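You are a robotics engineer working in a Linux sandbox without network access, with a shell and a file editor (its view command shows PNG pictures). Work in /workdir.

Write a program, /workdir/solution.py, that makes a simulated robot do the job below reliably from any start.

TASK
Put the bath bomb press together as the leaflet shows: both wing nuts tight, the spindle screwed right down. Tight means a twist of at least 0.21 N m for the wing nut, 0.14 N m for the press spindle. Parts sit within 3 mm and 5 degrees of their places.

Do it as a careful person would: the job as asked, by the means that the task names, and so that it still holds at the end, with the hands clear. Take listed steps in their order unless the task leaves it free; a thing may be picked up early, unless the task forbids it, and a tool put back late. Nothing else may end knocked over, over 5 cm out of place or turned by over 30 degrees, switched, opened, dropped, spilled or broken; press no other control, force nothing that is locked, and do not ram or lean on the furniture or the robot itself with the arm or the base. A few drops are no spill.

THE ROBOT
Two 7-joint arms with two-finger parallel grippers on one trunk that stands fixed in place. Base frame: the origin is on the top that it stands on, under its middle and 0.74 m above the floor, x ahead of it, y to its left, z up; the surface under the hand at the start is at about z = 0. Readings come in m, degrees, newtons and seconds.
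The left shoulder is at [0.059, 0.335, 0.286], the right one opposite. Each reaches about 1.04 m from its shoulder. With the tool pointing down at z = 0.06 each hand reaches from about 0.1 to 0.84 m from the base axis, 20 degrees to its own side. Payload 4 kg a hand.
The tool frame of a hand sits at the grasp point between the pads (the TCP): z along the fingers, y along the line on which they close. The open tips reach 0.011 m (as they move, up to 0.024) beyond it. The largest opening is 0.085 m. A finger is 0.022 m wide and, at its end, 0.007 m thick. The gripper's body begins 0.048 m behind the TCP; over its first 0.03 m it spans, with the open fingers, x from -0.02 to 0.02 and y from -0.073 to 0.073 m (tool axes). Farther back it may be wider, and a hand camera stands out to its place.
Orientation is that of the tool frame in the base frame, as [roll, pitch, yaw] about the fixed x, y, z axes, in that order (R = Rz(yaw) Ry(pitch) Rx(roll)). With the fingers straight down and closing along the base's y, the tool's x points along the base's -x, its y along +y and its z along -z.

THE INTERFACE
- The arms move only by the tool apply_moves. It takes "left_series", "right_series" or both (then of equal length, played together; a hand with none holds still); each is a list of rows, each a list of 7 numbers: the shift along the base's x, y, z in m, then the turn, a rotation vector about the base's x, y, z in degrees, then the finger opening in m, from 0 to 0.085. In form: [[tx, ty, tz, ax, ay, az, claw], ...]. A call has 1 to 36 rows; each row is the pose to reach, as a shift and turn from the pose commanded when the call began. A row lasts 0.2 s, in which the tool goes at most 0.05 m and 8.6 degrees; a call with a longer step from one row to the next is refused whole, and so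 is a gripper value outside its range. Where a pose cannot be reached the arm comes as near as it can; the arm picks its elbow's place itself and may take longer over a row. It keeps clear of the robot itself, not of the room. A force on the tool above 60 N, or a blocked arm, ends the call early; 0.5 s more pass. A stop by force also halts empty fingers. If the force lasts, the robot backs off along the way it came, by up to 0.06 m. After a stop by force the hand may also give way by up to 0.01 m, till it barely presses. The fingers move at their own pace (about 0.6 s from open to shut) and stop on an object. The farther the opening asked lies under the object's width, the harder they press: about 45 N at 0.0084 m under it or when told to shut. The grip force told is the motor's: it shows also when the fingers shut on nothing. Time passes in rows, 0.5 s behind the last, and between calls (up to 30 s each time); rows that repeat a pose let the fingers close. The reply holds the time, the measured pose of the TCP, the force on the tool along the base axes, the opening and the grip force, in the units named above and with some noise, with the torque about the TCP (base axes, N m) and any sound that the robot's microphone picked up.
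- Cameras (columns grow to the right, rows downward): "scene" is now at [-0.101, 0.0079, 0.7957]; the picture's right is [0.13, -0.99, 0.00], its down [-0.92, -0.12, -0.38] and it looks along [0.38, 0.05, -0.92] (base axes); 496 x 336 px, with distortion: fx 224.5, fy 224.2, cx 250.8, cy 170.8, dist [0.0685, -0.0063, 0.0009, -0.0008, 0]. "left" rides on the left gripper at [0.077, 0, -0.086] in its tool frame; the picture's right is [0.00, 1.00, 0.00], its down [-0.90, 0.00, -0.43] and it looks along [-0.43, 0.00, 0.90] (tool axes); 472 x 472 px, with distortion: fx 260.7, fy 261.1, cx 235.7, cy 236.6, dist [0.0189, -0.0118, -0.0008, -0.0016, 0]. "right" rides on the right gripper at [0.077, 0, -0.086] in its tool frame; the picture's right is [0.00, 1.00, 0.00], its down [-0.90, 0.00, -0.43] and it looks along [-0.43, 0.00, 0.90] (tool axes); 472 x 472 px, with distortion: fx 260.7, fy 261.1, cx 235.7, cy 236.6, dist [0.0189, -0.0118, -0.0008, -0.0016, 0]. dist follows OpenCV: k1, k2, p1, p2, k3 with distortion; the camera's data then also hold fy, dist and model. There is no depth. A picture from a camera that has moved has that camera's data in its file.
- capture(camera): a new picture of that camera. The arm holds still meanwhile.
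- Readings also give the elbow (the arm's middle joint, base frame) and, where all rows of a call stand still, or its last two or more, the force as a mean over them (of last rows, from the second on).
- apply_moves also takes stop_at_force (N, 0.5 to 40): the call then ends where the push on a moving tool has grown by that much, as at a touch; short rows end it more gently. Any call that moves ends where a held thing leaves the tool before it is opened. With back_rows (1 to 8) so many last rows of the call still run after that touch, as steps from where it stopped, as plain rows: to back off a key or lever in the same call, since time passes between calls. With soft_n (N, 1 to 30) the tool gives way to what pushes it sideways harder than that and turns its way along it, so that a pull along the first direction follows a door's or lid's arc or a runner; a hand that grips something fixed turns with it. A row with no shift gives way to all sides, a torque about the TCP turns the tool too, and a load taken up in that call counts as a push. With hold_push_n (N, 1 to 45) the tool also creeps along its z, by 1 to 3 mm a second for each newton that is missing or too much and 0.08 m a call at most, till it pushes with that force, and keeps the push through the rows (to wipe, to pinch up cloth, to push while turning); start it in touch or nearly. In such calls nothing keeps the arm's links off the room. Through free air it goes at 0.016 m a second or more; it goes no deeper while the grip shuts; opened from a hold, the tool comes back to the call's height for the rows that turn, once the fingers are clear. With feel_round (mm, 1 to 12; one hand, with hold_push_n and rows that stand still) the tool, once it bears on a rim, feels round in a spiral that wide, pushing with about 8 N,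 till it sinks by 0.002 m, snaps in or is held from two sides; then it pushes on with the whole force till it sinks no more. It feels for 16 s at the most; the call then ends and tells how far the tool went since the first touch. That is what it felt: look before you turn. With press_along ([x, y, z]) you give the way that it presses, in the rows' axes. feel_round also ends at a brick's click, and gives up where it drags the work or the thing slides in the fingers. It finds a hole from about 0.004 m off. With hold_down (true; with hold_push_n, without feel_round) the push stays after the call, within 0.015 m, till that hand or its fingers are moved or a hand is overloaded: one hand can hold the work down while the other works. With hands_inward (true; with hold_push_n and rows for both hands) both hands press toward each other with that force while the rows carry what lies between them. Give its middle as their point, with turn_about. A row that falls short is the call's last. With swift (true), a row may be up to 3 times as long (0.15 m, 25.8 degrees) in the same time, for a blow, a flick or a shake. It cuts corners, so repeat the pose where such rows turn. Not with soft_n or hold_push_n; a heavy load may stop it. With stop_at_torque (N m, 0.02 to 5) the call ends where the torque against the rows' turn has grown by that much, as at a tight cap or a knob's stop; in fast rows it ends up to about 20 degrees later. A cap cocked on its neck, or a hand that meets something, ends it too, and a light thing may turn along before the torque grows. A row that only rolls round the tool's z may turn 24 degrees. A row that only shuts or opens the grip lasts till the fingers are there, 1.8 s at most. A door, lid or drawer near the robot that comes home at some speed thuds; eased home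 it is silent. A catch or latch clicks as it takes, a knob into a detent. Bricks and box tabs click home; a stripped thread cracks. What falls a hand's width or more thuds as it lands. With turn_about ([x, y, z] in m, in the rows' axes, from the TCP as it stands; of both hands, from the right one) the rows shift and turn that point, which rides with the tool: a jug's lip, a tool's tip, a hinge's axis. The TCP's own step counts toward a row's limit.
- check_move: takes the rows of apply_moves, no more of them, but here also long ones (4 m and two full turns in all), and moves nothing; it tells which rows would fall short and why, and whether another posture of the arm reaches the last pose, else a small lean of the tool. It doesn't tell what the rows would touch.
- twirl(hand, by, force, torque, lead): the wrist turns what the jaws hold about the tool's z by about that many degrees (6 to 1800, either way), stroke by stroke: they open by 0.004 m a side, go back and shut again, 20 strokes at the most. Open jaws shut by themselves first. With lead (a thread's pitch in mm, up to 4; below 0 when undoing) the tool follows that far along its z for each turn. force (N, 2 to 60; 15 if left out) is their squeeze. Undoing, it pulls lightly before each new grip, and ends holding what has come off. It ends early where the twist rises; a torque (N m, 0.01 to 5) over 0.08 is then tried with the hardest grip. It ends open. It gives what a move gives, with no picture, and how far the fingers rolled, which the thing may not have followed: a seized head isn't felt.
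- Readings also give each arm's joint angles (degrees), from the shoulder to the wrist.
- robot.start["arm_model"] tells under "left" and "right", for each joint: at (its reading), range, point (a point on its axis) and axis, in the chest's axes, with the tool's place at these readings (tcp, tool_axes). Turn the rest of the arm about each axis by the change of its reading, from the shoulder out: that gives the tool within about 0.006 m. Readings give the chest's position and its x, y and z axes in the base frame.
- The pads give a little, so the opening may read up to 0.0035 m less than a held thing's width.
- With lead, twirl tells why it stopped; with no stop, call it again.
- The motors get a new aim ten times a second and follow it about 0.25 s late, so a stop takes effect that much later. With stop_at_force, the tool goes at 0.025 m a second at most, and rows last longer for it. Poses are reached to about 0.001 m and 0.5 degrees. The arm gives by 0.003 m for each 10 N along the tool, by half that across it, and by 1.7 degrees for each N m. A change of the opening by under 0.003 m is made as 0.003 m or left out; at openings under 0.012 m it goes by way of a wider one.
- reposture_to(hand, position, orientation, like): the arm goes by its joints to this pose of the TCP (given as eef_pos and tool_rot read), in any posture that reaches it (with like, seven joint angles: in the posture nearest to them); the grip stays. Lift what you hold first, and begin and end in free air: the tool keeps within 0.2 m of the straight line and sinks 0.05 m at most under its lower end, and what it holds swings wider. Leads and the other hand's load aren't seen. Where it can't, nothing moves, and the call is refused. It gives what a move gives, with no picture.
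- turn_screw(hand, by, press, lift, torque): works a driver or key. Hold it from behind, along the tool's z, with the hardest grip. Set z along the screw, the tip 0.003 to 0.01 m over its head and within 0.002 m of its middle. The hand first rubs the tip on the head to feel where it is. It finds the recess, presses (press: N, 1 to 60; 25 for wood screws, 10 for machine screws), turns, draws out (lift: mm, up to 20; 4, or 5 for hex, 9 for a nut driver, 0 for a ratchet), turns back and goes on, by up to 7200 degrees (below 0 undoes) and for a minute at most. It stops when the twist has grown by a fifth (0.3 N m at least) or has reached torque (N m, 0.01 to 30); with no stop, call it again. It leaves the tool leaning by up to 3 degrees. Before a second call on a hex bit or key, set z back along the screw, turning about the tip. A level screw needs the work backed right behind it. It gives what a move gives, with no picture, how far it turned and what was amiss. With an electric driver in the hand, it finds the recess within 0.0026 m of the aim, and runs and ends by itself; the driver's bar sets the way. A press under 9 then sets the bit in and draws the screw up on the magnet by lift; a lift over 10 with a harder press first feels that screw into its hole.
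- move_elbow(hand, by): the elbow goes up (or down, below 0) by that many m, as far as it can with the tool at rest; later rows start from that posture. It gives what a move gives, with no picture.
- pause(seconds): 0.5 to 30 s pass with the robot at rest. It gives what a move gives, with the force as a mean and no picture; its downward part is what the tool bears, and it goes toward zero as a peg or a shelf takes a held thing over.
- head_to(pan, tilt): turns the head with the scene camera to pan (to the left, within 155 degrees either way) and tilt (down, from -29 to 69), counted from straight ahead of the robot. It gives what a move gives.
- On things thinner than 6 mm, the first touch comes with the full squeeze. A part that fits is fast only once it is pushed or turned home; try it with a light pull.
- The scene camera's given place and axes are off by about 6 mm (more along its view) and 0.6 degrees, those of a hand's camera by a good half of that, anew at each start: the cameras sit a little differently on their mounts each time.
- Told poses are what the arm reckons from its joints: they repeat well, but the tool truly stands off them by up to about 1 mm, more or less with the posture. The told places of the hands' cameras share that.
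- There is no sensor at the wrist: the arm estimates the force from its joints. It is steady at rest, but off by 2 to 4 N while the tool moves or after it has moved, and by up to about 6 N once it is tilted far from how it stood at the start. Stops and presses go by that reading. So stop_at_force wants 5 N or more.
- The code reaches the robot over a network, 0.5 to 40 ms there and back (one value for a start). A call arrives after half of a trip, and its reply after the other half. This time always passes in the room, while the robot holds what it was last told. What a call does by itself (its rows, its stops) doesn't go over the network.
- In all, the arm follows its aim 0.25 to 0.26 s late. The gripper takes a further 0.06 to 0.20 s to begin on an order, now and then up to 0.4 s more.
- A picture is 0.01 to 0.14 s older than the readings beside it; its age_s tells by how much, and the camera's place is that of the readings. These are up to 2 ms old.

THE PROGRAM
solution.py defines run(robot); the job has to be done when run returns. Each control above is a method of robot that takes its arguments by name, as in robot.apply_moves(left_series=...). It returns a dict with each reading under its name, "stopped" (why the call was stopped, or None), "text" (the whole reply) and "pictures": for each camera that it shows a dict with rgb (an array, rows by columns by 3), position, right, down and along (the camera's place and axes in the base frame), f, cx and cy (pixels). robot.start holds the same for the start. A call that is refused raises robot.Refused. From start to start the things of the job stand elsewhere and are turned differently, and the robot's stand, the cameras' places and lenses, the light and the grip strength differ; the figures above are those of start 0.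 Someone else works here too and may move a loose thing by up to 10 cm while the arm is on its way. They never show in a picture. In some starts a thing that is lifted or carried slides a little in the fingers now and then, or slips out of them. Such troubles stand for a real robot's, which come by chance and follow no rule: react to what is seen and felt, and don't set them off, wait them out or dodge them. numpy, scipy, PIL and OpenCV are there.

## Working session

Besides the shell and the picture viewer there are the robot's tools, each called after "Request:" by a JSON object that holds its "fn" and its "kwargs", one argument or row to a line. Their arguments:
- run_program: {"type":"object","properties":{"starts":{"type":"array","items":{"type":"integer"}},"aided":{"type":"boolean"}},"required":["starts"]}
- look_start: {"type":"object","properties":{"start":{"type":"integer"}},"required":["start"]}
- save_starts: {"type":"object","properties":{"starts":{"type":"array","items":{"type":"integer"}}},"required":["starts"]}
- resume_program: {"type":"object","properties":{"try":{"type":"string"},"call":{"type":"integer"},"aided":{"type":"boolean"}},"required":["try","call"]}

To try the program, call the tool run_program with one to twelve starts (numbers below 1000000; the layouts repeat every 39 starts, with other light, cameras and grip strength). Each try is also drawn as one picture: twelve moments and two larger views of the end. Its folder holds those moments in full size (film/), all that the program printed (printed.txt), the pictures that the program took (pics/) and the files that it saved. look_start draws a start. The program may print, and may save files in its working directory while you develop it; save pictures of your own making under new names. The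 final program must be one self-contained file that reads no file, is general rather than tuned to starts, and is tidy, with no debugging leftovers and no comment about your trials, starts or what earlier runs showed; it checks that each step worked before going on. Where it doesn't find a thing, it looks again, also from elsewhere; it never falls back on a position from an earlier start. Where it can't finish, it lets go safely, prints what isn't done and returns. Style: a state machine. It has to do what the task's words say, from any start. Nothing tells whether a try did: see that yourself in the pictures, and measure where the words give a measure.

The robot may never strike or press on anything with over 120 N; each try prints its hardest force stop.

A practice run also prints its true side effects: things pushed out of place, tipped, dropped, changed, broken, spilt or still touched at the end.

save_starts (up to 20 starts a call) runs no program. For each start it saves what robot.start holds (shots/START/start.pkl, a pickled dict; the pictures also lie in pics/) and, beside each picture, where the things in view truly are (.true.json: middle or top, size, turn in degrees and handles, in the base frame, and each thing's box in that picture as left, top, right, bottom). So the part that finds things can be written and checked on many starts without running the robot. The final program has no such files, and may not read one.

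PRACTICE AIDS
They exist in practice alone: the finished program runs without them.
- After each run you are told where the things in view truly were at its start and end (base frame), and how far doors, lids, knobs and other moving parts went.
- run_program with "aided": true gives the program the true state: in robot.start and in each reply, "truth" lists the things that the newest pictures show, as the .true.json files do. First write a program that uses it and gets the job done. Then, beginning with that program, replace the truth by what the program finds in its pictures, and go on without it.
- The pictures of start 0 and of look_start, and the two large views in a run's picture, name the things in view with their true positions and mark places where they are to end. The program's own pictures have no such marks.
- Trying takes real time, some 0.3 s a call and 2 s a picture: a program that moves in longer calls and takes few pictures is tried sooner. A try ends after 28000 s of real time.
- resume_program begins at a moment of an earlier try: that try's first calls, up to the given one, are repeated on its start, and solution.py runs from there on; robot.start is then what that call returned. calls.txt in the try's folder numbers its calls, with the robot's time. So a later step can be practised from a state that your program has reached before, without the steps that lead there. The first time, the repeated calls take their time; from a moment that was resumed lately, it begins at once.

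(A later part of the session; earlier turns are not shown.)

```bash
cd /workdir && cat dev/devtools.py dev/build.py dev/e13.py dev/show.py dev/tplan.py dev/load.py; ls runs | tr '\n' ' '
```

```text
import pickle, time, os, sys, traceback
np.set_printoptions(precision=2,suppress=True,linewidth=200)
_print=print
def print(*a,**k):
    if not os.path.exists('log.pkl'): return _print(*a,**k)
    with open('dev.txt','a') as f: _print(*a,file=f)
NAMES={'base':'press base','leaflet':'leaflet','bar board':'bar and nut board','die board':'die and spring board','riser ring':'riser ring','lower die':'lower die','sleeve':'mould sleeve','upper die':'upper die','spring':'return spring','platen':'press platen','cross bar':'cross bar','wing nut':'wing nut','spindle':'press spindle'}
class Recorder:
    """dev only: streams every reply to log.pkl"""
    def __init__(s, robot, n=0):
        s.robot=robot; s.Refused=robot.Refused; s.n=n; s.start=robot.start; s.f=open('log.pkl','wb'); s.truth=robot.start.get('truth'); s.pics=[]
        pickle.dump(('start',{},s.start,n),s.f)
    def __getattr__(s,name):
        def f(**kw):
            s.n+=1
            try: r=getattr(s.robot,name)(**kw)
            except s.Refused as e: r=str(e); print('    REFUSED',name,r[:200])
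            pickle.dump((name,kw,r,s.n),s.f); s.f.flush()
            if isinstance(r,str): raise s.Refused(r)
            if name=='capture': s.truth=r.get('truth'); s.pics.append(s.n)
            elif name=='check_move':
                if 'short' in r['text']: print('    CHECK',s.n,r['text'][r['text'].find('(row'):][:130].replace('(1 is at the shoulder)',''))
            elif r.get('stopped') and 'as much as was asked' not in r['stopped']: print('    stop',s.n,str(r['stopped'])[:140])
            if 'sound' in r and r['sound']: print('    SOUND',s.n,r['sound'])
            if name=='reposture_to': print('    DETOUR')
            return r
        return f
VERBOSE_OFF=False
def find(truth,name): return [t for t in truth or [] if t['name']==name]
def devdraw(view,items,size=300,others=()):
    im=np.clip(view.rgb[:,:,::-1]*175,0,255).astype(np.uint8)
    pts=[view.project(sh.outline(p,view,others)[0]) for sh,p in items]
    a=np.concatenate(pts+[view.project(items[0][1][:3,3])[None]]); c=(a.min(0)+a.max(0))/2; crop=int(np.clip((a.max(0)-a.min(0)).max()*1.25,70,472))
    x0,y0=np.clip(c-crop/2,0,view.size-crop).astype(int); S=size/crop
    im=cv2.resize(im[y0:y0+crop,x0:x0+crop],(size,size),interpolation=cv2.INTER_CUBIC)
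    for k,q in enumerate(pts):
        for u in q: cv2.circle(im,tuple(np.round(((u-[x0,y0]+.5)*S-.5)*8).astype(int)),6,[(0,0,255),(0,255,0)][k%2],-1,cv2.LINE_AA,3)
    return im
class DevJob(Job):
    def enter(self,state):
        r=self.rig.robot; name=state.__name__
        print(f"[{r.n} t={self.rig.readings['time_s']:.0f} cpu={time.process_time():.0f}] {self.step} {name} {self.part.name if self.part else ''}",flush=True)
        self.checkpoint(name)
        if getattr(self,'until',None)==(self.step,name): return None
        nxt=state()
        if name=='survey':
            sc=self.scene
            print('   ',[(t.name[:6],None if t.pose is None else (*t.middle.round().astype(int).tolist(),round(tilt_of(t.pose)))) for t in [sc.leaflet,sc.base,sc.bar_board,sc.die_board,*sc.parts]])
        if name=='locate' and self.plan and nxt==self.approach:
            p=self.plan; print(f'    plan {p.arm.side} cost {p.cost:.1f} w {p.grasps.width:.0f} lean {lean_of(p.tool):.0f} yaw {lean_and_yaw(p.tool)[1]:.0f} press {p.site.in_press}')
        return nxt
    def checkpoint(self,name):
        r=self.rig.robot; self.rig.robot=None; rd=self.rig.readings; self.rig.readings={k:v for k,v in rd.items() if k!='pictures'}
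        class P(pickle.Pickler):
            def persistent_id(s,o):
                if isinstance(o,(Shape,Kind)):
                    for k,v in globals().items():
                        if v is o: return k
                    for k,v in KINDS.items():
                        if v is o: return 'KINDS[%r]'%k
                if isinstance(o,type) and o.__module__==Job.__module__: return o.__name__
        os.makedirs('cp',exist_ok=True)
        try:
            with open(f'cp/{r.n:04d}_{self.step}_{name}.pkl','wb') as f: P(f).dump((name,self.__dict__))
        finally: self.rig.robot=r; self.rig.readings=rd
    def note(self,what,*w):
        if len(w)==4 and isinstance(w[3],list) and isinstance(w[3][0],View):
            merit,a,b,views=w; sh={'base':BASE,'block':BLOCK_FACE,'guide':what=='guide' and self.guide().shape}.get(what) or self.part.shape
            d=carry(b,sh.middle)-carry(a,sh.middle); o=f'    {what} {merit:.2f} moved {d} turned {turn_of(b[:3,:3]@a[:3,:3].T)}'
            if what=='seen':
                T=find(self.rig.robot.truth,NAMES[self.part.name])
                if T: u=min(T,key=lambda u:np.linalg.norm(carry(b,sh.middle)-1000*np.array(u['centre']))); o+=f' | vs truth {carry(b,sh.middle)-1000*np.array(u["centre"])} tilt {tilt_of(b):.1f}/{u["tilt"]}'
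            print(o)
            os.makedirs('fits',exist_ok=True); others=[] if what=='held' else [s for s in self.scene.solids({'base':self.scene.base,'block':self.scene.bar_board,'guide':what=='guide' and self.guide()}.get(what) or self.part)[1:]]
            cv2.imwrite(f'fits/{self.rig.robot.n:04d}_{what}.jpg',np.hstack([devdraw(v,[(sh,b)],others=others) for v in views]))
        else: print('   ',what,*[round(x,2) if isinstance(x,float) else x for x in w])
def load_checkpoint(path):
    class U(pickle.Unpickler):
        def persistent_load(s,k): return eval(k,globals())
    return U(open(path,'rb')).load()
def dev_job(robot,cls=None,resume=None):
    cls=cls or DevJob
    if not resume: job=cls(Recorder(robot)); return job,job.survey
    name,d=load_checkpoint(resume); job=cls.__new__(cls); job.__dict__.update(d)
    job.rig.robot=Recorder(robot,int(os.path.basename(resume)[:4]))
    if 'left_eef_pos' in robot.start: job.rig.readings=robot.start
    return job,getattr(job,name)
def dev_loop(job,state):
    while state:
        try: state=job.enter(state)
        except Setback as e: print('    SETBACK',e); state=job.after(e)
def run(robot):
    dev_loop(*dev_job(robot))
import sys,glob
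parts=[open(f).read() for f in sorted(glob.glob('/workdir/src/*.py'))]
src='\n\n'.join(parts)
if len(sys.argv)>1:
    src+='\n\n'+open('/workdir/dev/devtools.py').read()
    for f in sys.argv[1:]:
        src+='\n\n'+(open(f).read() if f.endswith('.py') else f)
open('/workdir/solution.py','w').write(src)
def run(robot):
    job,state=dev_job(robot); job.enter(state)
    for step in (8,9,10):
        job.step=step; job.tries=MOST_TRIES-2; state=job.choose
        while state:
            try:
                nxt=job.enter(state)
                if nxt==job.approach and job.plan.site.in_press: job.part.in_press=True; break
                state=nxt
            except Setback as e: print('    SETBACK',e); state=job.after(e)
    job.finish()
import sys,re,glob
# show.py RUN [from_step] : compact dev log
run=sys.argv[1]; lo=int(sys.argv[2]) if len(sys.argv)>2 else 0; hi=int(sys.argv[3]) if len(sys.argv)>3 else 99
for d in sorted(glob.glob(f'/workdir/runs/{run}*')):
    if '_start' in run and not d.endswith(run): continue
    print('==',d.split('/')[-1]); step=0; o=''
    for l in open(d+'/dev.txt'):
        m=re.match(r'\[(\d+) t=(\d+) cpu=(\d+)\] (\d+) (\w+) ?(.*)',l)
        if m:
            step=int(m[4])
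            if lo<=step<=hi and m[5]!='choose':
                o+=(f'\n{step} {m[6]} [{m[1]} t{m[2]}]' if m[5] in('locate','survey') else f' |{m[5][:4]}{m[1]}')
        elif lo<=step<=hi and not l.startswith("    [('"):
            l=re.sub(r'\s+',' ',l.strip()).replace('[ ','[').replace(' ]',']'); l=re.sub(r'(-?\d+\.\d)\d+',r'\1',l) if not l.startswith(('seen','held','base','guide')) else l[:10]+re.sub(r'(-?\d+\.\d)\d+',r'\1',l[10:])
            if '-v' not in sys.argv: l=re.sub(r' turned \[.*?\]','',l) if not l.startswith('held') else l; l=re.sub(r'moved \[.*?\] \| ','',l)
            o+=' '+l.replace('moved ','').replace('vs truth ','e').replace('tilt ','t')[:150]
    print(o)
# offline: plan every step of every layout from the true poses
exec(open('/workdir/dev/load.py').read())
class Fake:
    Refused=Exception
    def __init__(s,k): s.start=pickle.load(open(f'/workdir/shots/{k}/start.pkl','rb'))
SIGN=int(os.environ.get('SIGN',1))
def true_job(k):
    job=Job(Fake(k)); sc=job.scene; th=[]
    for f in glob.glob(f'/workdir/shots/{k}/pics/*.true.json'):
        for t in json.load(open(f))['things']:
            if not any(t['name']==u['name'] and np.allclose(t['centre'],u['centre'],atol=.003) for u in th): th.append(t)
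    for a in job.rig.arms: a.mount=MOUNT0
    for x in [sc.base,sc.leaflet,sc.bar_board,sc.die_board,*sc.parts]:
        T=find(th,NAMES[x.name])
        if not T: continue
        t=T[0]; th.remove(t); R=turn(Z*t['yaw'])@turn(X*t['tilt']*SIGN)
        if x.name=='wing nut' and t['tilt']>60 and t['foot_top_z'][1]-t['foot_top_z'][0]>.02: R=R@turn(Z*16)
        p=pose(1000*np.array(t['centre'])-R@x.shape.middle,R)
        low=carry(p,x.shape.skin)[:,2].min(); p[2,3]+=(8 if t['foot_top_z'][0]>.0015 and t['foot_top_z'][0]<.01 else max(0,round(1000*t['foot_top_z'][0])))-low
        x.pose=x.squared(p) if isinstance(x,Part) else p
    return job
if __name__=='__main__':
  for k in map(int,sys.argv[1:]):
    job=true_job(k); o=f'{k}:'; t0=time.time()
    for job.step in range(len(STEPS)):
        try: job.choose()
        except Setback: o+=' ?'; continue
        for rep in range(4):
            p=job.make_plan()
            if p is None:
                q=plan_push(job.rig.arms,job.part,job.scene.solids(job.part)); o+=f' {job.part.name[:5]}:'+('push' if q else 'NONE')
                if not q: break
                job.part.pose=shifted(job.part.pose,.85*(q[2]-q[1])[:3,3]); continue
            if p.cost>9 or lean_of(p.tool)>20: o+=f' {job.part.name[:5]}:{p.arm.side[0]}{p.cost:.0f}/{lean_of(p.tool):.0f}'+('' if p.site.in_press else '*' if p.site.tilt<100 else '**')
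            job.part.pose=p.site.pose if p.site.tilt<100 else berth(p.arm,job.part.shape,inverse(p.tool)@job.part.pose,p.grasps.width,p.site,job.scene.solids(job.part))[1]
            if p.site.in_press: break
        kind=job.part.kind; job.part.pose=job.scene.base.pose@pose((STEPS[job.step][1],0,kind.seat)); job.part.in_press=True
    print(o,f'{time.time()-t0:.0f}s',flush=True)
import glob,sys,pickle,time
sys.path.insert(0,'/workdir/dev')
from montage import montage
for _f in sorted(glob.glob('/workdir/src/*.py')): exec(compile(open(_f).read(),_f,'exec'),globals())
np.set_printoptions(precision=2,suppress=True,linewidth=200)
import fingers as FG
from scipy.optimize import least_squares
A_=np.arcsin(0.43)
MOUNT0=pose([77,0,-86.5],np.array([[0,1,0],[-np.cos(A_),0,-np.sin(A_)],[-np.sin(A_),0,np.cos(A_)]]).T)
def tool_of(r,h): return pose(1000*np.array(r[h+'_eef_pos']),Rotation.from_euler('xyz',r[h+'_tool_rot'],degrees=True).as_matrix())
def readlog(path):
    f=open(path,'rb'); L=[]
    try:
        while True: L.append(pickle.load(f))
    except (EOFError,pickle.UnpicklingError): pass
    return [(*e,i) for i,e in enumerate(L[0])] if isinstance(L[0],list) else L
def shots(path):
    out=[]
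    for n,k,r,i in readlog(path):
        if isinstance(r,dict) and 'left_eef_pos' in r: last=r
        if n=='capture':
            h=k['camera']; out.append(dict(i=i,side=h,pic=r['pictures'][h],tool=tool_of(last,h) if h!='scene' else None,read=last,tag=r.get('tag'),truth=r.get('truth'),width=1000*last.get(h+'_gripper_width',0)))
    return out
def tpose(t): 
    R=turn(Z*t['yaw']); return pose(1000*np.array(t['centre'])-Z*500*t['size'][2],R)
def draw(view,items,crop=None,S=3,others=(),gain=170):
    im=np.clip(view.rgb[:,:,::-1]*gain,0,255).astype(np.uint8)
    pts=[view.project(sh.outline(p,view,others)[0]) for sh,p in items]
    x0=y0=0
    if crop:
        a=np.concatenate(pts) if sum(map(len,pts)) else view.project(items[0][1][:3,3])[None]
        c=(a.min(0)+a.max(0))/2; x0,y0=np.clip(c-crop/2,0,view.size-crop).astype(int); im=im[y0:y0+crop,x0:x0+crop]
    im=cv2.resize(im,None,fx=S,fy=S,interpolation=cv2.INTER_CUBIC)
    for k,q in enumerate(pts):
        for u in q: cv2.circle(im,tuple(np.round(((u-[x0,y0]+.5)*S-.5)*8).astype(int)),7,[(0,0,255),(0,255,0),(255,0,255),(255,0,0)][k%4],-1,cv2.LINE_AA,3)
    return im
def hand_view(pic,tool,mount,width=85,white=None):
    return View(pic,tool@mount,white_of(pic) if white is None else white,[s.at(tool) for s in finger_solids(width)+BODY_SOLIDS[:2]])
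def old_views(names,side,run='005_start0'):
    ds=[pickle.load(open(f'/workdir/runs/{run}/{n}.pkl','rb')) for n in names]
    m,g=true_mount([d['pic'] for d in ds],MOUNT0)
    w=np.median([white_of(d['pic']) for d in ds],0)
    return [hand_view(d['pic'],told_camera(d['pic'])@inverse(MOUNT0),m,85,w) for d in ds],ds[0]['truth']
def pfit(make,par,P,views,free,spread,reaches=(4,3,2,1.5,1.5),others=(),mountfree=False):
    """fit pose + named shape parameters"""
    par=dict(par); P0=P.copy(); par0=dict(par)
    for reach in reaches:
        J=[];O=[];C=[]
        for v in views:
            sh=make(**par); 
            def allp(sh,P):
                pts,tg=carry(P,sh.edges[:,:3]),sh.edges[:,3:6]@P[:3,:3].T; r=sh.edges[:,6:]
                tw=v.eye-pts; tw-=tg*(tw*tg).sum(1,keepdims=True); ln=np.abs(r)/np.maximum(np.linalg.norm(tw,axis=1,keepdims=True),1e-6)
                pts=pts+np.abs(r)*np.minimum(ln,1)*unit(tw); pts+=r*np.sqrt(np.maximum(1-ln**2,0))*np.cross(tg,unit(tw)); return pts,tg
            pts,tg=allp(sh,P); vis=sh.outline(P,v,others)[0]
            if not len(vis): continue
            m=np.array([(np.abs(vis-q).sum(1)<1e-6).any() for q in pts])
            px,n=v.across(pts[m],tg[m]); off,cl=v.edge_near(px,n,reach,sh.hue)
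            cols=[pixel_rates(v,pts[m],n,P[:3,3])]
            for k in free:
                s2=make(**{**par,k:par[k]+.01})
                if len(s2.edges)!=len(sh.edges): s2=make(**{**par,k:par[k]-.01}); d=-.01
                else: d=.01
                cols.append((((v.project(allp(s2,P)[0][m])-px)*n).sum(1)/d)[:,None])
            J.append(np.hstack(cols));O.append(off);C.append(cl)
        J,O,C=map(np.concatenate,(J,O,C)); K=np.diag(1/np.r_[spread,[2]*len(free)]**2); ch=np.zeros(J.shape[1])
        st=np.r_[P[:3,3]-P0[:3,3],turn_of(P[:3,:3]@P0[:3,:3].T),[par[k]-par0[k] for k in free]]
        for sc in (reach,reach/2,reach/3,reach/3):
            w=C/(1+((O-J@ch)/sc)**2)/sc**2/4
            ch=np.linalg.solve(J.T@(w[:,None]*J)+K,J.T@(w*O)-K@st)
        P=pose(P[:3,3]+ch[:3],turn(ch[3:6])@P[:3,:3])
        for k,c in zip(free,ch[6:]): par[k]+=c
    print({k:round(float(par[k]),2) for k in free},P[:3,3],round(yaw_of(P),1),round(tilt_of(P),1),'sup',np.mean(C*np.exp(-.5*((O-J@ch)/.6)**2)).round(2),len(O))
    return P,par
import json
def sv(k,run='008'):
    S=shots(f'/workdir/runs/{run}_start{k}/log.pkl'); V=[]
    for h in('left','right'):
        ss=[s for s in S if s['side']==h][:3 if run=='008' else 4]
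        m,g=true_mount([s['pic'] for s in ss],MOUNT0); w=np.median([white_of(s['pic']) for s in ss],0)
        V+=[hand_view(s['pic'],s['tool'],m,85,w) for s in ss]
    T={}
    for s in S:
        for t in s['truth'] or []:
            if not any(np.allclose(t['centre'],u['centre'],atol=.003) for u in T.get(t['name'],[])): T.setdefault(t['name'],[]).append(t)
    return V,T
def ortho(V,c,ax,ay,hx,hy,S,grid=10):
    u,w=np.meshgrid(np.arange(-hx,hx,1/S),np.arange(hy,-hy,-1/S)); P=c+u[...,None]*ax+w[...,None]*ay
    acc=0;n=1e-6
    for v in V:
        px=v.project(P); ok=v.within(px)&(px[...,1]<285); acc=acc+sample(v.rgb,px)*ok[...,None]; n=n+ok[...,None]
    im=np.clip((acc/n)[:,:,::-1]*190,0,255).astype(np.uint8).copy()
    for a in np.arange(-hx//grid*grid,hx+1,grid):
        for b in np.arange(-hy//grid*grid,hy+1,grid):
            cv2.circle(im,(int((a+hx)*S),int((hy-b)*S)),2 if a%50==0 and b%50==0 else 1,(0,0,255) if a%50==0 and b%50==0 else (255,0,0),-1)
    return im
def d(a): return np.array([np.cos(np.radians(a)),np.sin(np.radians(a)),0])

exec(compile(open('/workdir/dev/devtools.py').read(),'/workdir/dev/devtools.py','exec'),globals())
002_start1 004_start0 005_start0 006_start0 007_start0 008_start1 008_start16 008_start2 008_start3 009_start0 009_start1 009_start2 009_start3 009_start5 009_start6 010_start12 010_start13 010_start14 010_start17 010_start18 010_start19 010_start21 010_start22 010_start26 010_start32 010_start33 010_start7 011_start0 011_start1 011_start16 012_start1 013_start1 014_start0 015_start0 015_start1 015_start16 015_start5 016_start16 017_start16 018_start16 
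```

Request:
{"fn": "run_program", "kwargs": {
  "starts": [0,2,3,5,6,7,12,13,17,19,21,33],
  "aided": true
}}

```text
start 0: the program ran to its end; ended at 198 s after 128 calls; force stops 0; side effects: none; picture: runs/019_start0/film.png
truly, at the start (base frame, m): press base middle [0.265, 0.102, 0.085], turned 19.0 degrees; riser ring middle [0.291, 0.339, 0.015], turned 59.0 degrees; lower die middle [0.25, 0.457, 0.027], turned 96.0 degrees; mould sleeve middle [0.372, 0.287, 0.039], turned -89.0 degrees; upper die middle [0.432, 0.435, 0.028], turned 100.0 degrees; press platen middle [0.266, -0.181, 0.024], turned -97.0 degrees; cross bar middle [0.33, -0.188, 0.029], turned -97.0 degrees; return spring middle [0.37, 0.367, 0.059], turned -89.0 degrees; return spring middle [0.368, 0.442, 0.059], turned -89.0 degrees; press spindle middle [0.436, -0.291, 0.021], turned 153.0 degrees; wing nut middle [0.412, -0.035, 0.007], turned -96.0 degrees; wing nut middle [0.408, -0.109, 0.015], turned -112.0 degrees; leaflet middle [0.588, 0.098, 0.133], turned -99.0 degrees; bar and nut board middle [0.325, -0.188, 0.021], turned -97.0 degrees; die and spring board middle [0.325, 0.366, 0.018], turned -89.0 degrees
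truly, at the end (base frame, m): press base middle [0.265, 0.102, 0.085], turned 19.0 degrees; riser ring middle [0.291, 0.339, 0.015], turned 59.0 degrees; lower die middle [0.25, 0.457, 0.027], turned 96.0 degrees; mould sleeve middle [0.372, 0.287, 0.039], turned -89.0 degrees; upper die middle [0.432, 0.435, 0.028], turned 100.0 degrees; press platen middle [0.266, -0.18, 0.024], turned -97.0 degrees; cross bar middle [0.33, -0.188, 0.029], turned -97.0 degrees; return spring middle [0.37, 0.367, 0.059], turned -89.0 degrees; return spring middle [0.368, 0.442, 0.059], turned -89.0 degrees; press spindle middle [0.379, -0.258, 0.047], turned -177.0 degrees; wing nut middle [0.524, -0.376, 0.01], turned -159.0 degrees; wing nut middle [0.524, -0.192, 0.01], turned -157.0 degrees; die and spring board middle [0.325, 0.366, 0.018], turned -89.0 degrees

start 2: the program ran to its end; ended at 286 s after 164 calls; force stops 0; side effects: none; picture: runs/019_start2/film.png
truly, at the start (base frame, m): press base middle [0.248, 0.138, 0.085], turned 2.0 degrees; riser ring middle [0.24, 0.306, 0.012], turned 105.0 degrees; lower die middle [0.405, 0.523, 0.024], turned 129.0 degrees; mould sleeve middle [0.444, 0.312, 0.035], turned 137.0 degrees; upper die middle [0.273, 0.406, 0.032], turned -78.0 degrees; press platen middle [0.208, -0.075, 0.024], turned -104.0 degrees; cross bar middle [0.271, -0.091, 0.029], turned -104.0 degrees; return spring middle [0.364, 0.426, 0.059], turned -78.0 degrees; press spindle middle [0.453, -0.141, 0.021], turned -2.0 degrees; wing nut middle [0.384, -0.038, 0.007], turned 107.0 degrees; wing nut middle [0.332, -0.086, 0.017], turned -104.0 degrees; bar and nut board middle [0.266, -0.09, 0.021], turned -104.0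 degrees; leaflet middle [0.623, 0.117, 0.133], turned -90.0 degrees; die and spring board middle [0.32, 0.416, 0.018], turned -78.0 degrees
truly, at the end (base frame, m): press base middle [0.248, 0.138, 0.085], turned 2.0 degrees; riser ring middle [0.24, 0.306, 0.012], turned 105.0 degrees; lower die middle [0.405, 0.523, 0.024], turned 129.0 degrees; mould sleeve middle [0.444, 0.312, 0.035], turned 137.0 degrees; upper die middle [0.273, 0.406, 0.032], turned -78.0 degrees; press platen middle [0.208, -0.075, 0.024], turned -104.0 degrees; cross bar middle [0.271, -0.091, 0.029], turned -104.0 degrees; return spring middle [0.364, 0.426, 0.059], turned -78.0 degrees; return spring middle [0.348, 0.499, 0.059], turned -78.0 degrees; press spindle middle [0.312, -0.169, 0.047], turned -4.0 degrees; wing nut middle [0.514, -0.032, 0.006], turned 96.0 degrees; wing nut middle [0.332, -0.086, 0.017], turned -104.0 degrees; die and spring board middle [0.32, 0.416, 0.018], turned -78.0 degrees

start 3: the program ran to its end; ended at 441 s after 271 calls; force stops 0; side effects: none; picture: runs/019_start3/film.png
truly, at the start (base frame, m): press base middle [0.26, 0.131, 0.085], turned -165.0 degrees; riser ring middle [0.316, 0.334, 0.015], turned 18.0 degrees; lower die middle [0.244, 0.489, 0.027], turned 69.0 degrees; mould sleeve middle [0.418, 0.352, 0.035], turned 166.0 degrees; upper die middle [0.314, 0.421, 0.032], turned -2.0 degrees; press platen middle [0.266, -0.113, 0.024], turned -94.0 degrees; cross bar middle [0.331, -0.117, 0.029], turned -94.0 degrees; return spring middle [0.362, 0.405, 0.059], turned -103.0 degrees; return spring middle [0.379, 0.478, 0.059], turned -103.0 degrees; press spindle middle [0.348, -0.256, 0.015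], turned 89.0 degrees; wing nut middle [0.39, 0.011, 0.007], turned -86.0 degrees; wing nut middle [0.388, -0.07, 0.015], turned -19.0 degrees; leaflet middle [0.635, 0.205, 0.133], turned -90.0 degrees; die and spring board middle [0.318, 0.415, 0.018], turned -103.0 degrees; bar and nut board middle [0.326, -0.117, 0.021], turned -94.0 degrees
truly, at the end (base frame, m): press base middle [0.26, 0.131, 0.085], turned -165.0 degrees; riser ring middle [0.316, 0.334, 0.015], turned 18.0 degrees; lower die middle [0.244, 0.489, 0.027], turned 69.0 degrees; mould sleeve middle [0.418, 0.352, 0.035], turned 166.0 degrees; upper die middle [0.314, 0.421, 0.032], turned -2.0 degrees; press platen middle [0.266, -0.113, 0.024], turned -94.0 degrees; cross bar middle [0.331, -0.117, 0.029], turned -94.0 degrees; return spring middle [0.362, 0.405, 0.059], turned -103.0 degrees; return spring middle [0.379, 0.478, 0.059], turned -103.0 degrees; press spindle middle [0.384, -0.185, 0.047], turned 66.0 degrees; wing nut middle [0.501, -0.271, 0.01], turned 0.0 degrees; wing nut middle [0.524, -0.102, 0.01], turned -157.0 degrees; die and spring board middle [0.318, 0.415, 0.018], turned -103.0 degrees

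start 5: the program crashed; ended at 184 s after 117 calls; force stops 0; side effects: none; picture: runs/019_start5/film.png
truly, at the start (base frame, m): press base middle [0.253, 0.17, 0.085], turned 25.0 degrees; riser ring middle [0.16, 0.409, 0.015], turned -2.0 degrees; lower die middle [0.276, 0.542, 0.024], turned 102.0 degrees; mould sleeve middle [0.351, 0.337, 0.036], turned 60.0 degrees; upper die middle [0.238, 0.421, 0.032], turned 166.0 degrees; press platen middle [0.127, -0.118, 0.024], turned -83.0 degrees; cross bar middle [0.191, -0.11, 0.029], turned -83.0 degrees; return spring middle [0.294, 0.407, 0.059], turned -92.0 degrees; return spring middle [0.296, 0.482, 0.059], turned -92.0 degrees; press spindle middle [0.275, -0.196, 0.021], turned 120.0 degrees; wing nut middle [0.251, 0.017, 0.015], turned -11.0 degrees; wing nut middle [0.246, -0.083, 0.017], turned -83.0 degrees; leaflet middle [0.525, 0.067, 0.133], turned -92.0 degrees; bar and nut board middle [0.186, -0.111, 0.021], turned -83.0 degrees; die and spring board middle [0.249, 0.409, 0.018], turned -92.0 degrees
truly, at the end (base frame, m): press base middle [0.253, 0.17, 0.085], turned 25.0 degrees; riser ring middle [0.16, 0.409, 0.015], turned -2.0 degrees; lower die middle [0.276, 0.542, 0.024], turned 102.0 degrees; mould sleeve middle [0.351, 0.337, 0.036], turned 60.0 degrees; upper die middle [0.238, 0.421, 0.032], turned 166.0 degrees; press platen middle [0.127, -0.118, 0.024], turned -83.0 degrees; cross bar middle [0.191, -0.11, 0.029], turned -83.0 degrees; return spring middle [0.294, 0.407, 0.059], turned -92.0 degrees; return spring middle [0.296, 0.482, 0.059], turned -92.0 degrees; press spindle middle [0.337, -0.014, 0.015], turned 117.0 degrees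; wing nut middle [0.261, 0.033, 0.01], turned 62.0 degrees; wing nut middle [0.246, -0.082, 0.017], turned -83.0 degrees; leaflet middle [0.525, 0.067, 0.133], turned -92.0 degrees; bar and nut board middle [0.186, -0.111, 0.021], turned -83.0 degrees; die and spring board middle [0.249, 0.409, 0.018], turned -92.0 degrees
Traceback (most recent call last):
  File "solution.py", line 2014, in run
    nxt=job.enter(state)
  File "solution.py", line 1957, in enter
    nxt=state()
  File "solution.py", line 1703, in locate
    merit = self.scene.find_near(part, views)
  File "solution.py", line 1219, in find_near
    found = self.find_part(part, Search(views, at - reach, at + reach, screens), reaches=CLOSE)
  File "solution.py", line 1206, in find_part
    guesses = [guess for way in ways for guess in search.guesses(
                                                  ~~~~~~~~~~~~~~^
  File "solution.py", line 684, in guesses
    cells = functools.reduce(np.union1d, (self.likely_cells(shape, p) for p in (rests[0], rests[-1])))
  File "solution.py", line 684, in <genexpr>
    cells = functools.reduce(np.union1d, (self.likely_cells(shape, p) for p in (rests[0], rests[-1])))
                                          ~~~~~~~~~~~~~~~~~^^^^^^^^^^
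  File "solution.py", line 673, in likely_cells
    coloured = cv2.GaussianBlur(self.plane(level, shape.hue).astype(np.float32), (0, 0), spread)
cv2.error: OpenCV(4.12.0) :-1: error: (-5:Bad argument) in function 'GaussianBlur'
> Overload resolution failed:
>  - src is not a numpy array, neither a scalar
>  - Expected Ptr<cv::UMat> for argument 'src'

start 6: the program crashed; ended at 107 s after 55 calls; force stops 0; side effects: none; picture: runs/019_start6/film.png
truly, at the start (base frame, m): press base middle [0.259, 0.078, 0.085], turned 91.0 degrees; riser ring middle [0.252, 0.277, 0.015], turned -27.0 degrees; lower die middle [0.305, 0.466, 0.024], turned 78.0 degrees; mould sleeve middle [0.45, 0.296, 0.035], turned 176.0 degrees; upper die middle [0.327, 0.36, 0.032], turned 1.0 degrees; press platen middle [0.198, -0.166, 0.024], turned -86.0 degrees; cross bar middle [0.262, -0.162, 0.029], turned -86.0 degrees; return spring middle [0.38, 0.341, 0.059], turned -85.0 degrees; return spring middle [0.374, 0.416, 0.059], turned -85.0 degrees; press spindle middle [0.338, -0.282, 0.028], turned -124.0 degrees; wing nut middle [0.324, -0.056, 0.015], turned -66.0 degrees; wing nut middle [0.359, -0.133, 0.007], turned 49.0 degrees; leaflet middle [0.546, -0.054, 0.133], turned -94.0 degrees; die and spring board middle [0.335, 0.338, 0.018], turned -85.0 degrees; bar and nut board middle [0.257, -0.162, 0.021], turned -86.0 degrees
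truly, at the end (base frame, m): press base middle [0.259, 0.078, 0.085], turned 91.0 degrees; riser ring middle [0.252, 0.277, 0.015], turned -27.0 degrees; lower die middle [0.305, 0.466, 0.024], turned 78.0 degrees; mould sleeve middle [0.45, 0.296, 0.035], turned 176.0 degrees; upper die middle [0.327, 0.36, 0.032], turned 1.0 degrees; press platen middle [0.198, -0.166, 0.024], turned -86.0 degrees; cross bar middle [0.262, -0.162, 0.029], turned -86.0 degrees; return spring middle [0.38, 0.341, 0.059], turned -85.0 degrees; press spindle middle [0.338, -0.282, 0.028], turned -124.0 degrees; wing nut middle [0.324, -0.056, 0.015], turned -66.0 degrees; wing nut middle [0.384, -0.103, 0.007], turned 99.0 degrees; bar and nut board middle [0.257, -0.162, 0.021], turned -86.0 degrees; leaflet middle [0.546, -0.054, 0.133], turned -94.0 degrees
Traceback (most recent call last):
  File "solution.py", line 2014, in run
    nxt=job.enter(state)
  File "solution.py", line 1957, in enter
    nxt=state()
  File "solution.py", line 1703, in locate
    merit = self.scene.find_near(part, views)
  File "solution.py", line 1219, in find_near
    found = self.find_part(part, Search(views, at - reach, at + reach, screens), reaches=CLOSE)
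  File "solution.py", line 1206, in find_part
    guesses = [guess for way in ways for guess in search.guesses(
                                                  ~~~~~~~~~~~~~~^
  File "solution.py", line 684, in guesses
    cells = functools.reduce(np.union1d, (self.likely_cells(shape, p) for p in (rests[0], rests[-1])))
  File "solution.py", line 684, in <genexpr>
    cells = functools.reduce(np.union1d, (self.likely_cells(shape, p) for p in (rests[0], rests[-1])))
                                          ~~~~~~~~~~~~~~~~~^^^^^^^^^^
  File "solution.py", line 673, in likely_cells
    coloured = cv2.GaussianBlur(self.plane(level, shape.hue).astype(np.float32), (0, 0), spread)
cv2.error: OpenCV(4.12.0) :-1: error: (-5:Bad argument) in function 'GaussianBlur'
> Overload resolution failed:
>  - src is not a numpy array, neither a scalar
>  - Expected Ptr<cv::UMat> for argument 'src'

start 7: the program ran to its end; ended at 333 s after 218 calls; force stops 0; side effects: none; picture: runs/019_start7/film.png
truly, at the start (base frame, m): press base middle [0.29, -0.072, 0.085], turned 71.0 degrees; riser ring middle [0.193, 0.107, 0.015], turned -24.0 degrees; lower die middle [0.383, 0.241, 0.023], turned 78.0 degrees; mould sleeve middle [0.187, 0.231, 0.039], turned -156.0 degrees; upper die middle [0.303, 0.313, 0.028], turned 74.0 degrees; press platen middle [0.197, -0.35, 0.024], turned -91.0 degrees; cross bar middle [0.262, -0.351, 0.029], turned -91.0 degrees; return spring middle [0.321, 0.174, 0.059], turned -89.0 degrees; return spring middle [0.321, 0.249, 0.059], turned -89.0 degrees; press spindle middle [0.415, -0.433, 0.021], turned -82.0 degrees; wing nut middle [0.387, -0.245, 0.007], turned 141.0 degrees; wing nut middle [0.308, -0.359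, 0.015], turned -96.0 degrees; leaflet middle [0.548, -0.143, 0.133], turned -97.0 degrees; bar and nut board middle [0.257, -0.351, 0.021], turned -91.0 degrees; die and spring board middle [0.276, 0.173, 0.018], turned -89.0 degrees
truly, at the end (base frame, m): press base middle [0.29, -0.072, 0.085], turned 71.0 degrees; riser ring middle [0.193, 0.107, 0.015], turned -24.0 degrees; lower die middle [0.383, 0.241, 0.023], turned 78.0 degrees; mould sleeve middle [0.187, 0.231, 0.039], turned -156.0 degrees; upper die middle [0.303, 0.313, 0.028], turned 74.0 degrees; press platen middle [0.198, -0.349, 0.024], turned -91.0 degrees; cross bar middle [0.263, -0.349, 0.029], turned -91.0 degrees; return spring middle [0.321, 0.174, 0.059], turned -89.0 degrees; return spring middle [0.321, 0.249, 0.059], turned -89.0 degrees; press spindle middle [0.319, -0.416, 0.047], turned -31.0 degrees; wing nut middle [0.387, -0.245, 0.007], turned 141.0 degrees; wing nut middle [0.334, -0.351, 0.017], turned -90.0 degrees; bar and nut board middle [0.258, -0.349, 0.021], turned -91.0 degrees

start 12: the program crashed; ended at 91 s after 49 calls; force stops 0; side effects: none; picture: runs/019_start12/film.png
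truly, at the start (base frame, m): press base middle [0.257, 0.179, 0.085], turned -159.0 degrees; riser ring middle [0.195, 0.344, 0.015], turned -100.0 degrees; lower die middle [0.239, 0.535, 0.027], turned -21.0 degrees; mould sleeve middle [0.286, 0.327, 0.039], turned -100.0 degrees; upper die middle [0.241, 0.445, 0.032], turned 77.0 degrees; press platen middle [0.116, -0.103, 0.024], turned -87.0 degrees; cross bar middle [0.181, -0.099, 0.029], turned -87.0 degrees; return spring middle [0.301, 0.406, 0.059], turned -100.0 degrees; return spring middle [0.314, 0.48, 0.059], turned -100.0 degrees; press spindle middle [0.341, -0.105, 0.021], turned 102.0 degrees; wing nut middle [0.205, 0.02, 0.015], turned 122.0 degrees; wing nut middle [0.267, -0.015, 0.007], turned -49.0 degrees; leaflet middle [0.494, 0.214, 0.133], turned -93.0 degrees; bar and nut board middle [0.176, -0.099, 0.021], turned -87.0 degrees; die and spring board middle [0.256, 0.414, 0.018], turned -100.0 degrees
truly, at the end (base frame, m): press base middle [0.257, 0.179, 0.085], turned -159.0 degrees; riser ring middle [0.195, 0.344, 0.015], turned -100.0 degrees; lower die middle [0.239, 0.535, 0.027], turned -21.0 degrees; mould sleeve middle [0.286, 0.327, 0.039], turned -100.0 degrees; upper die middle [0.241, 0.445, 0.032], turned 77.0 degrees; press platen middle [0.116, -0.103, 0.024], turned -87.0 degrees; cross bar middle [0.181, -0.099, 0.029], turned -87.0 degrees; return spring middle [0.301, 0.406, 0.059], turned -100.0 degrees; return spring middle [0.314, 0.48, 0.059], turned -100.0 degrees; press spindle middle [0.341, -0.105, 0.021], turned 102.0 degrees; wing nut middle [0.203, 0.025, 0.013], turned 130.0 degrees; wing nut middle [0.295, -0.005, 0.007], turned -70.0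 degrees; bar and nut board middle [0.176, -0.099, 0.021], turned -87.0 degrees; leaflet middle [0.494, 0.214, 0.133], turned -93.0 degrees; die and spring board middle [0.256, 0.414, 0.018], turned -100.0 degrees
Traceback (most recent call last):
  File "solution.py", line 2014, in run
    nxt=job.enter(state)
  File "solution.py", line 1957, in enter
    nxt=state()
  File "solution.py", line 1703, in locate
    merit = self.scene.find_near(part, views)
  File "solution.py", line 1219, in find_near
    found = self.find_part(part, Search(views, at - reach, at + reach, screens), reaches=CLOSE)
  File "solution.py", line 1206, in find_part
    guesses = [guess for way in ways for guess in search.guesses(
                                                  ~~~~~~~~~~~~~~^
  File "solution.py", line 684, in guesses
    cells = functools.reduce(np.union1d, (self.likely_cells(shape, p) for p in (rests[0], rests[-1])))
  File "solution.py", line 684, in <genexpr>
    cells = functools.reduce(np.union1d, (self.likely_cells(shape, p) for p in (rests[0], rests[-1])))
                                          ~~~~~~~~~~~~~~~~~^^^^^^^^^^
  File "solution.py", line 673, in likely_cells
    coloured = cv2.GaussianBlur(self.plane(level, shape.hue).astype(np.float32), (0, 0), spread)
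cv2.error: OpenCV(4.12.0) :-1: error: (-5:Bad argument) in function 'GaussianBlur'
> Overload resolution failed:
>  - src is not a numpy array, neither a scalar
>  - Expected Ptr<cv::UMat> for argument 'src'

start 13: the program ran to its end; ended at 341 s after 213 calls; force stops 0; side effects: none; picture: runs/019_start13/film.png
truly, at the start (base frame, m): press base middle [0.193, 0.157, 0.085], turned -24.0 degrees; riser ring middle [0.275, 0.328, 0.015], turned -98.0 degrees; lower die middle [0.259, 0.499, 0.027], turned -27.0 degrees; mould sleeve middle [0.26, 0.415, 0.039], turned 111.0 degrees; upper die middle [0.337, 0.487, 0.032], turned 105.0 degrees; press platen middle [0.228, -0.099, 0.024], turned -101.0 degrees; cross bar middle [0.292, -0.112, 0.029], turned -101.0 degrees; return spring middle [0.378, 0.394, 0.059], turned -98.0 degrees; return spring middle [0.388, 0.468, 0.059], turned -98.0 degrees; press spindle middle [0.368, -0.17, 0.021], turned 31.0 degrees; wing nut middle [0.349, -0.002, 0.015], turned 114.0 degrees; wing nut middle [0.37, -0.086, 0.015], turned 19.0 degrees; bar and nut board middle [0.287, -0.111, 0.021], turned -101.0 degrees; leaflet middle [0.566, 0.255, 0.133], turned -90.0 degrees; die and spring board middle [0.333, 0.4, 0.018], turned -98.0 degrees
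truly, at the end (base frame, m): press base middle [0.193, 0.157, 0.085], turned -24.0 degrees; riser ring middle [0.275, 0.328, 0.015], turned -98.0 degrees; lower die middle [0.259, 0.499, 0.027], turned -27.0 degrees; mould sleeve middle [0.26, 0.415, 0.039], turned 111.0 degrees; upper die middle [0.337, 0.487, 0.032], turned 105.0 degrees; press platen middle [0.228, -0.099, 0.024], turned -101.0 degrees; cross bar middle [0.292, -0.112, 0.029], turned -101.0 degrees; return spring middle [0.378, 0.394, 0.059], turned -98.0 degrees; return spring middle [0.388, 0.468, 0.059], turned -98.0 degrees; press spindle middle [0.336, -0.186, 0.047], turned -61.0 degrees; wing nut middle [0.349, 0.003, 0.013], turned 124.0 degrees; wing nut middle [0.485, -0.037, 0.006], turned 37.0 degrees; die and spring board middle [0.333, 0.4, 0.018], turned -98.0 degrees

start 17: the program ran to its end; ended at 202 s after 123 calls; force stops 0; side effects: none; picture: runs/019_start17/film.png
truly, at the start (base frame, m): press base middle [0.24, 0.194, 0.085], turned 84.0 degrees; riser ring middle [0.241, 0.366, 0.015], turned -82.0 degrees; lower die middle [0.184, 0.538, 0.027], turned 171.0 degrees; mould sleeve middle [0.355, 0.409, 0.039], turned -87.0 degrees; upper die middle [0.198, 0.452, 0.032], turned 159.0 degrees; press platen middle [0.214, -0.09, 0.024], turned -115.0 degrees; cross bar middle [0.273, -0.117, 0.029], turned -115.0 degrees; return spring middle [0.322, 0.458, 0.059], turned -82.0 degrees; return spring middle [0.311, 0.532, 0.059], turned -82.0 degrees; press spindle middle [0.409, -0.167, 0.021], turned 114.0 degrees; wing nut middle [0.381, -0.031, 0.007], turned -53.0 degrees; wing nut middle [0.374, -0.077, 0.015], turned -142.0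 degrees; leaflet middle [0.549, 0.264, 0.133], turned -89.0 degrees; bar and nut board middle [0.268, -0.115, 0.021], turned -115.0 degrees; die and spring board middle [0.277, 0.452, 0.018], turned -82.0 degrees
truly, at the end (base frame, m): press base middle [0.24, 0.194, 0.085], turned 84.0 degrees; riser ring middle [0.241, 0.366, 0.015], turned -82.0 degrees; mould sleeve middle [0.355, 0.409, 0.039], turned -87.0 degrees; upper die middle [0.198, 0.452, 0.032], turned 159.0 degrees; press platen middle [0.214, -0.09, 0.024], turned -115.0 degrees; cross bar middle [0.273, -0.117, 0.029], turned -115.0 degrees; return spring middle [0.322, 0.458, 0.059], turned -82.0 degrees; return spring middle [0.311, 0.532, 0.059], turned -82.0 degrees; press spindle middle [0.298, -0.201, 0.047], turned 5.0 degrees; wing nut middle [0.394, -0.019, 0.01], turned -23.0 degrees; wing nut middle [0.567, -0.004, 0.007], turned -3.0 degrees; die and spring board middle [0.277, 0.452, 0.018], turned -82.0 degrees; leaflet middle [0.549, 0.264, 0.133], turned -89.0 degrees

start 19: the program ran to its end; ended at 493 s after 317 calls; force stops 0; side effects: none; picture: runs/019_start19/film.png
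truly, at the start (base frame, m): press base middle [0.31, -0.027, 0.085], turned -40.0 degrees; riser ring middle [0.316, 0.181, 0.015], turned -73.0 degrees; lower die middle [0.286, 0.353, 0.027], turned -40.0 degrees; mould sleeve middle [0.431, 0.227, 0.039], turned 30.0 degrees; upper die middle [0.267, 0.255, 0.032], turned 145.0 degrees; press platen middle [0.182, -0.315, 0.024], turned -77.0 degrees; cross bar middle [0.246, -0.301, 0.029], turned -77.0 degrees; return spring middle [0.381, 0.285, 0.059], turned -73.0 degrees; return spring middle [0.359, 0.357, 0.059], turned -73.0 degrees; press spindle middle [0.352, -0.365, 0.028], turned -34.0 degrees; wing nut middle [0.325, -0.238, 0.007], turned -102.0 degrees; wing nut middle [0.393, -0.199, 0.007], turned 142.0 degrees; leaflet middle [0.602, -0.068, 0.133], turned -85.0 degrees; bar and nut board middle [0.241, -0.302, 0.021], turned -77.0 degrees; die and spring board middle [0.338, 0.272, 0.018], turned -73.0 degrees
truly, at the end (base frame, m): press base middle [0.31, -0.027, 0.085], turned -40.0 degrees; riser ring middle [0.316, 0.181, 0.015], turned -73.0 degrees; lower die middle [0.286, 0.353, 0.027], turned -40.0 degrees; mould sleeve middle [0.431, 0.227, 0.039], turned 30.0 degrees; upper die middle [0.267, 0.255, 0.032], turned 145.0 degrees; press platen middle [0.182, -0.315, 0.024], turned -77.0 degrees; cross bar middle [0.246, -0.301, 0.029], turned -77.0 degrees; return spring middle [0.381, 0.285, 0.059], turned -73.0 degrees; return spring middle [0.359, 0.357, 0.059], turned -73.0 degrees; press spindle middle [0.293, -0.373, 0.039], turned -34.0 degrees; wing nut middle [0.347, -0.247, 0.01], turned -93.0 degrees; wing nut middle [0.462, -0.367, 0.01], turned -159.0 degrees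; bar and nut board middle [0.241, -0.302, 0.021], turned -77.0 degrees; die and spring board middle [0.338, 0.272, 0.018], turned -73.0 degrees

start 21: the program crashed; ended at 111 s after 60 calls; force stops 0; side effects: none; picture: runs/019_start21/film.png
truly, at the start (base frame, m): press base middle [0.374, -0.032, 0.085], turned 6.0 degrees; riser ring middle [0.392, 0.191, 0.015], turned 22.0 degrees; lower die middle [0.445, 0.354, 0.024], turned 20.0 degrees; mould sleeve middle [0.32, 0.262, 0.039], turned 30.0 degrees; upper die middle [0.312, 0.363, 0.032], turned 95.0 degrees; press platen middle [0.257, -0.282, 0.024], turned -81.0 degrees; cross bar middle [0.321, -0.271, 0.029], turned -81.0 degrees; return spring middle [0.404, 0.281, 0.059], turned -75.0 degrees; return spring middle [0.385, 0.353, 0.059], turned -75.0 degrees; press spindle middle [0.473, -0.367, 0.021], turned -29.0 degrees; wing nut middle [0.355, -0.135, 0.007], turned 113.0 degrees; wing nut middle [0.375, -0.242, 0.017], turned -81.0 degrees; leaflet middle [0.61, -0.046, 0.133], turned -86.0 degrees; bar and nut board middle [0.316, -0.272, 0.021], turned -81.0 degrees; die and spring board middle [0.361, 0.269, 0.018], turned -75.0 degrees
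truly, at the end (base frame, m): press base middle [0.374, -0.032, 0.085], turned 6.0 degrees; riser ring middle [0.392, 0.191, 0.015], turned 22.0 degrees; lower die middle [0.445, 0.354, 0.024], turned 20.0 degrees; mould sleeve middle [0.32, 0.262, 0.039], turned 30.0 degrees; upper die middle [0.312, 0.363, 0.032], turned 95.0 degrees; press platen middle [0.257, -0.282, 0.024], turned -81.0 degrees; cross bar middle [0.321, -0.271, 0.029], turned -81.0 degrees; return spring middle [0.404, 0.281, 0.059], turned -75.0 degrees; return spring middle [0.385, 0.353, 0.059], turned -75.0 degrees; press spindle middle [0.473, -0.367, 0.021], turned -29.0 degrees; wing nut middle [0.337, -0.123, 0.007], turned 134.0 degrees; wing nut middle [0.375, -0.242, 0.017], turned -81.0 degrees; bar and nut board middle [0.316, -0.272, 0.021], turned -81.0 degrees; leaflet middle [0.61, -0.046, 0.133], turned -86.0 degrees; die and spring board middle [0.361, 0.269, 0.018], turned -75.0 degrees
Traceback (most recent call last):
  File "solution.py", line 2014, in run
    nxt=job.enter(state)
  File "solution.py", line 1957, in enter
    nxt=state()
  File "solution.py", line 1703, in locate
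    merit = self.scene.find_near(part, views)
  File "solution.py", line 1219, in find_near
    found = self.find_part(part, Search(views, at - reach, at + reach, screens), reaches=CLOSE)
  File "solution.py", line 1206, in find_part
    guesses = [guess for way in ways for guess in search.guesses(
                                                  ~~~~~~~~~~~~~~^
  File "solution.py", line 684, in guesses
    cells = functools.reduce(np.union1d, (self.likely_cells(shape, p) for p in (rests[0], rests[-1])))
  File "solution.py", line 684, in <genexpr>
    cells = functools.reduce(np.union1d, (self.likely_cells(shape, p) for p in (rests[0], rests[-1])))
                                          ~~~~~~~~~~~~~~~~~^^^^^^^^^^
  File "solution.py", line 673, in likely_cells
    coloured = cv2.GaussianBlur(self.plane(level, shape.hue).astype(np.float32), (0, 0), spread)
cv2.error: OpenCV(4.12.0) :-1: error: (-5:Bad argument) in function 'GaussianBlur'
> Overload resolution failed:
>  - src is not a numpy array, neither a scalar
>  - Expected Ptr<cv::UMat> for argument 'src'

start 33: the program crashed; ended at 577 s after 301 calls; force stops 0; side effects: none; picture: runs/019_start33/film.png
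truly, at the start (base frame, m): press base middle [0.278, -0.006, 0.085], turned 170.0 degrees; riser ring middle [0.238, 0.166, 0.014], turned 135.0 degrees; lower die middle [0.372, 0.34, 0.024], turned 127.0 degrees; mould sleeve middle [0.345, 0.222, 0.039], turned 77.0 degrees; upper die middle [0.192, 0.249, 0.032], turned 112.0 degrees; press platen middle [0.179, -0.22, 0.024], turned -94.0 degrees; cross bar middle [0.244, -0.224, 0.029], turned -94.0 degrees; return spring middle [0.315, 0.297, 0.059], turned -84.0 degrees; return spring middle [0.308, 0.372, 0.059], turned -84.0 degrees; press spindle middle [0.325, -0.361, 0.015], turned -85.0 degrees; wing nut middle [0.338, -0.127, 0.009], turned -96.0 degrees; wing nut middle [0.338, -0.201, 0.007], turned -46.0 degrees; leaflet middle [0.527, -0.042, 0.133], turned -99.0 degrees; bar and nut board middle [0.239, -0.224, 0.021], turned -94.0 degrees
truly, at the end (base frame, m): press base middle [0.278, -0.006, 0.085], turned 170.0 degrees; riser ring middle [0.238, 0.166, 0.014], turned 135.0 degrees; lower die middle [0.372, 0.34, 0.024], turned 127.0 degrees; mould sleeve middle [0.345, 0.222, 0.039], turned 77.0 degrees; upper die middle [0.192, 0.249, 0.032], turned 112.0 degrees; press platen middle [0.179, -0.22, 0.024], turned -94.0 degrees; cross bar middle [0.244, -0.224, 0.029], turned -94.0 degrees; return spring middle [0.315, 0.297, 0.059], turned -84.0 degrees; return spring middle [0.308, 0.372, 0.059], turned -84.0 degrees; press spindle middle [0.38, 0.116, 0.015], turned -63.0 degrees; wing nut middle [0.346, -0.155, 0.007], turned -81.0 degrees; wing nut middle [0.373, -0.251, 0.007], turned -4.0 degrees; leaflet middle [0.527, -0.042, 0.133], turned -99.0 degrees; die and spring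 board middle [0.27, 0.293, 0.018], turned -84.0 degrees; bar and nut board middle [0.239, -0.224, 0.021], turned -94.0 degrees
Traceback (most recent call last):
  File "solution.py", line 2014, in run
    nxt=job.enter(state)
  File "solution.py", line 1957, in enter
    nxt=state()
  File "solution.py", line 1703, in locate
    merit = self.scene.find_near(part, views)
  File "solution.py", line 1219, in find_near
    found = self.find_part(part, Search(views, at - reach, at + reach, screens), reaches=CLOSE)
  File "solution.py", line 1206, in find_part
    guesses = [guess for way in ways for guess in search.guesses(
                                                  ~~~~~~~~~~~~~~^
  File "solution.py", line 684, in guesses
    cells = functools.reduce(np.union1d, (self.likely_cells(shape, p) for p in (rests[0], rests[-1])))
  File "solution.py", line 684, in <genexpr>
    cells = functools.reduce(np.union1d, (self.likely_cells(shape, p) for p in (rests[0], rests[-1])))
                                          ~~~~~~~~~~~~~~~~~^^^^^^^^^^
  File "solution.py", line 673, in likely_cells
    coloured = cv2.GaussianBlur(self.plane(level, shape.hue).astype(np.float32), (0, 0), spread)
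cv2.error: OpenCV(4.12.0) :-1: error: (-5:Bad argument) in function 'GaussianBlur'
> Overload resolution failed:
>  - src is not a numpy array, neither a scalar
>  - Expected Ptr<cv::UMat> for argument 'src'
```

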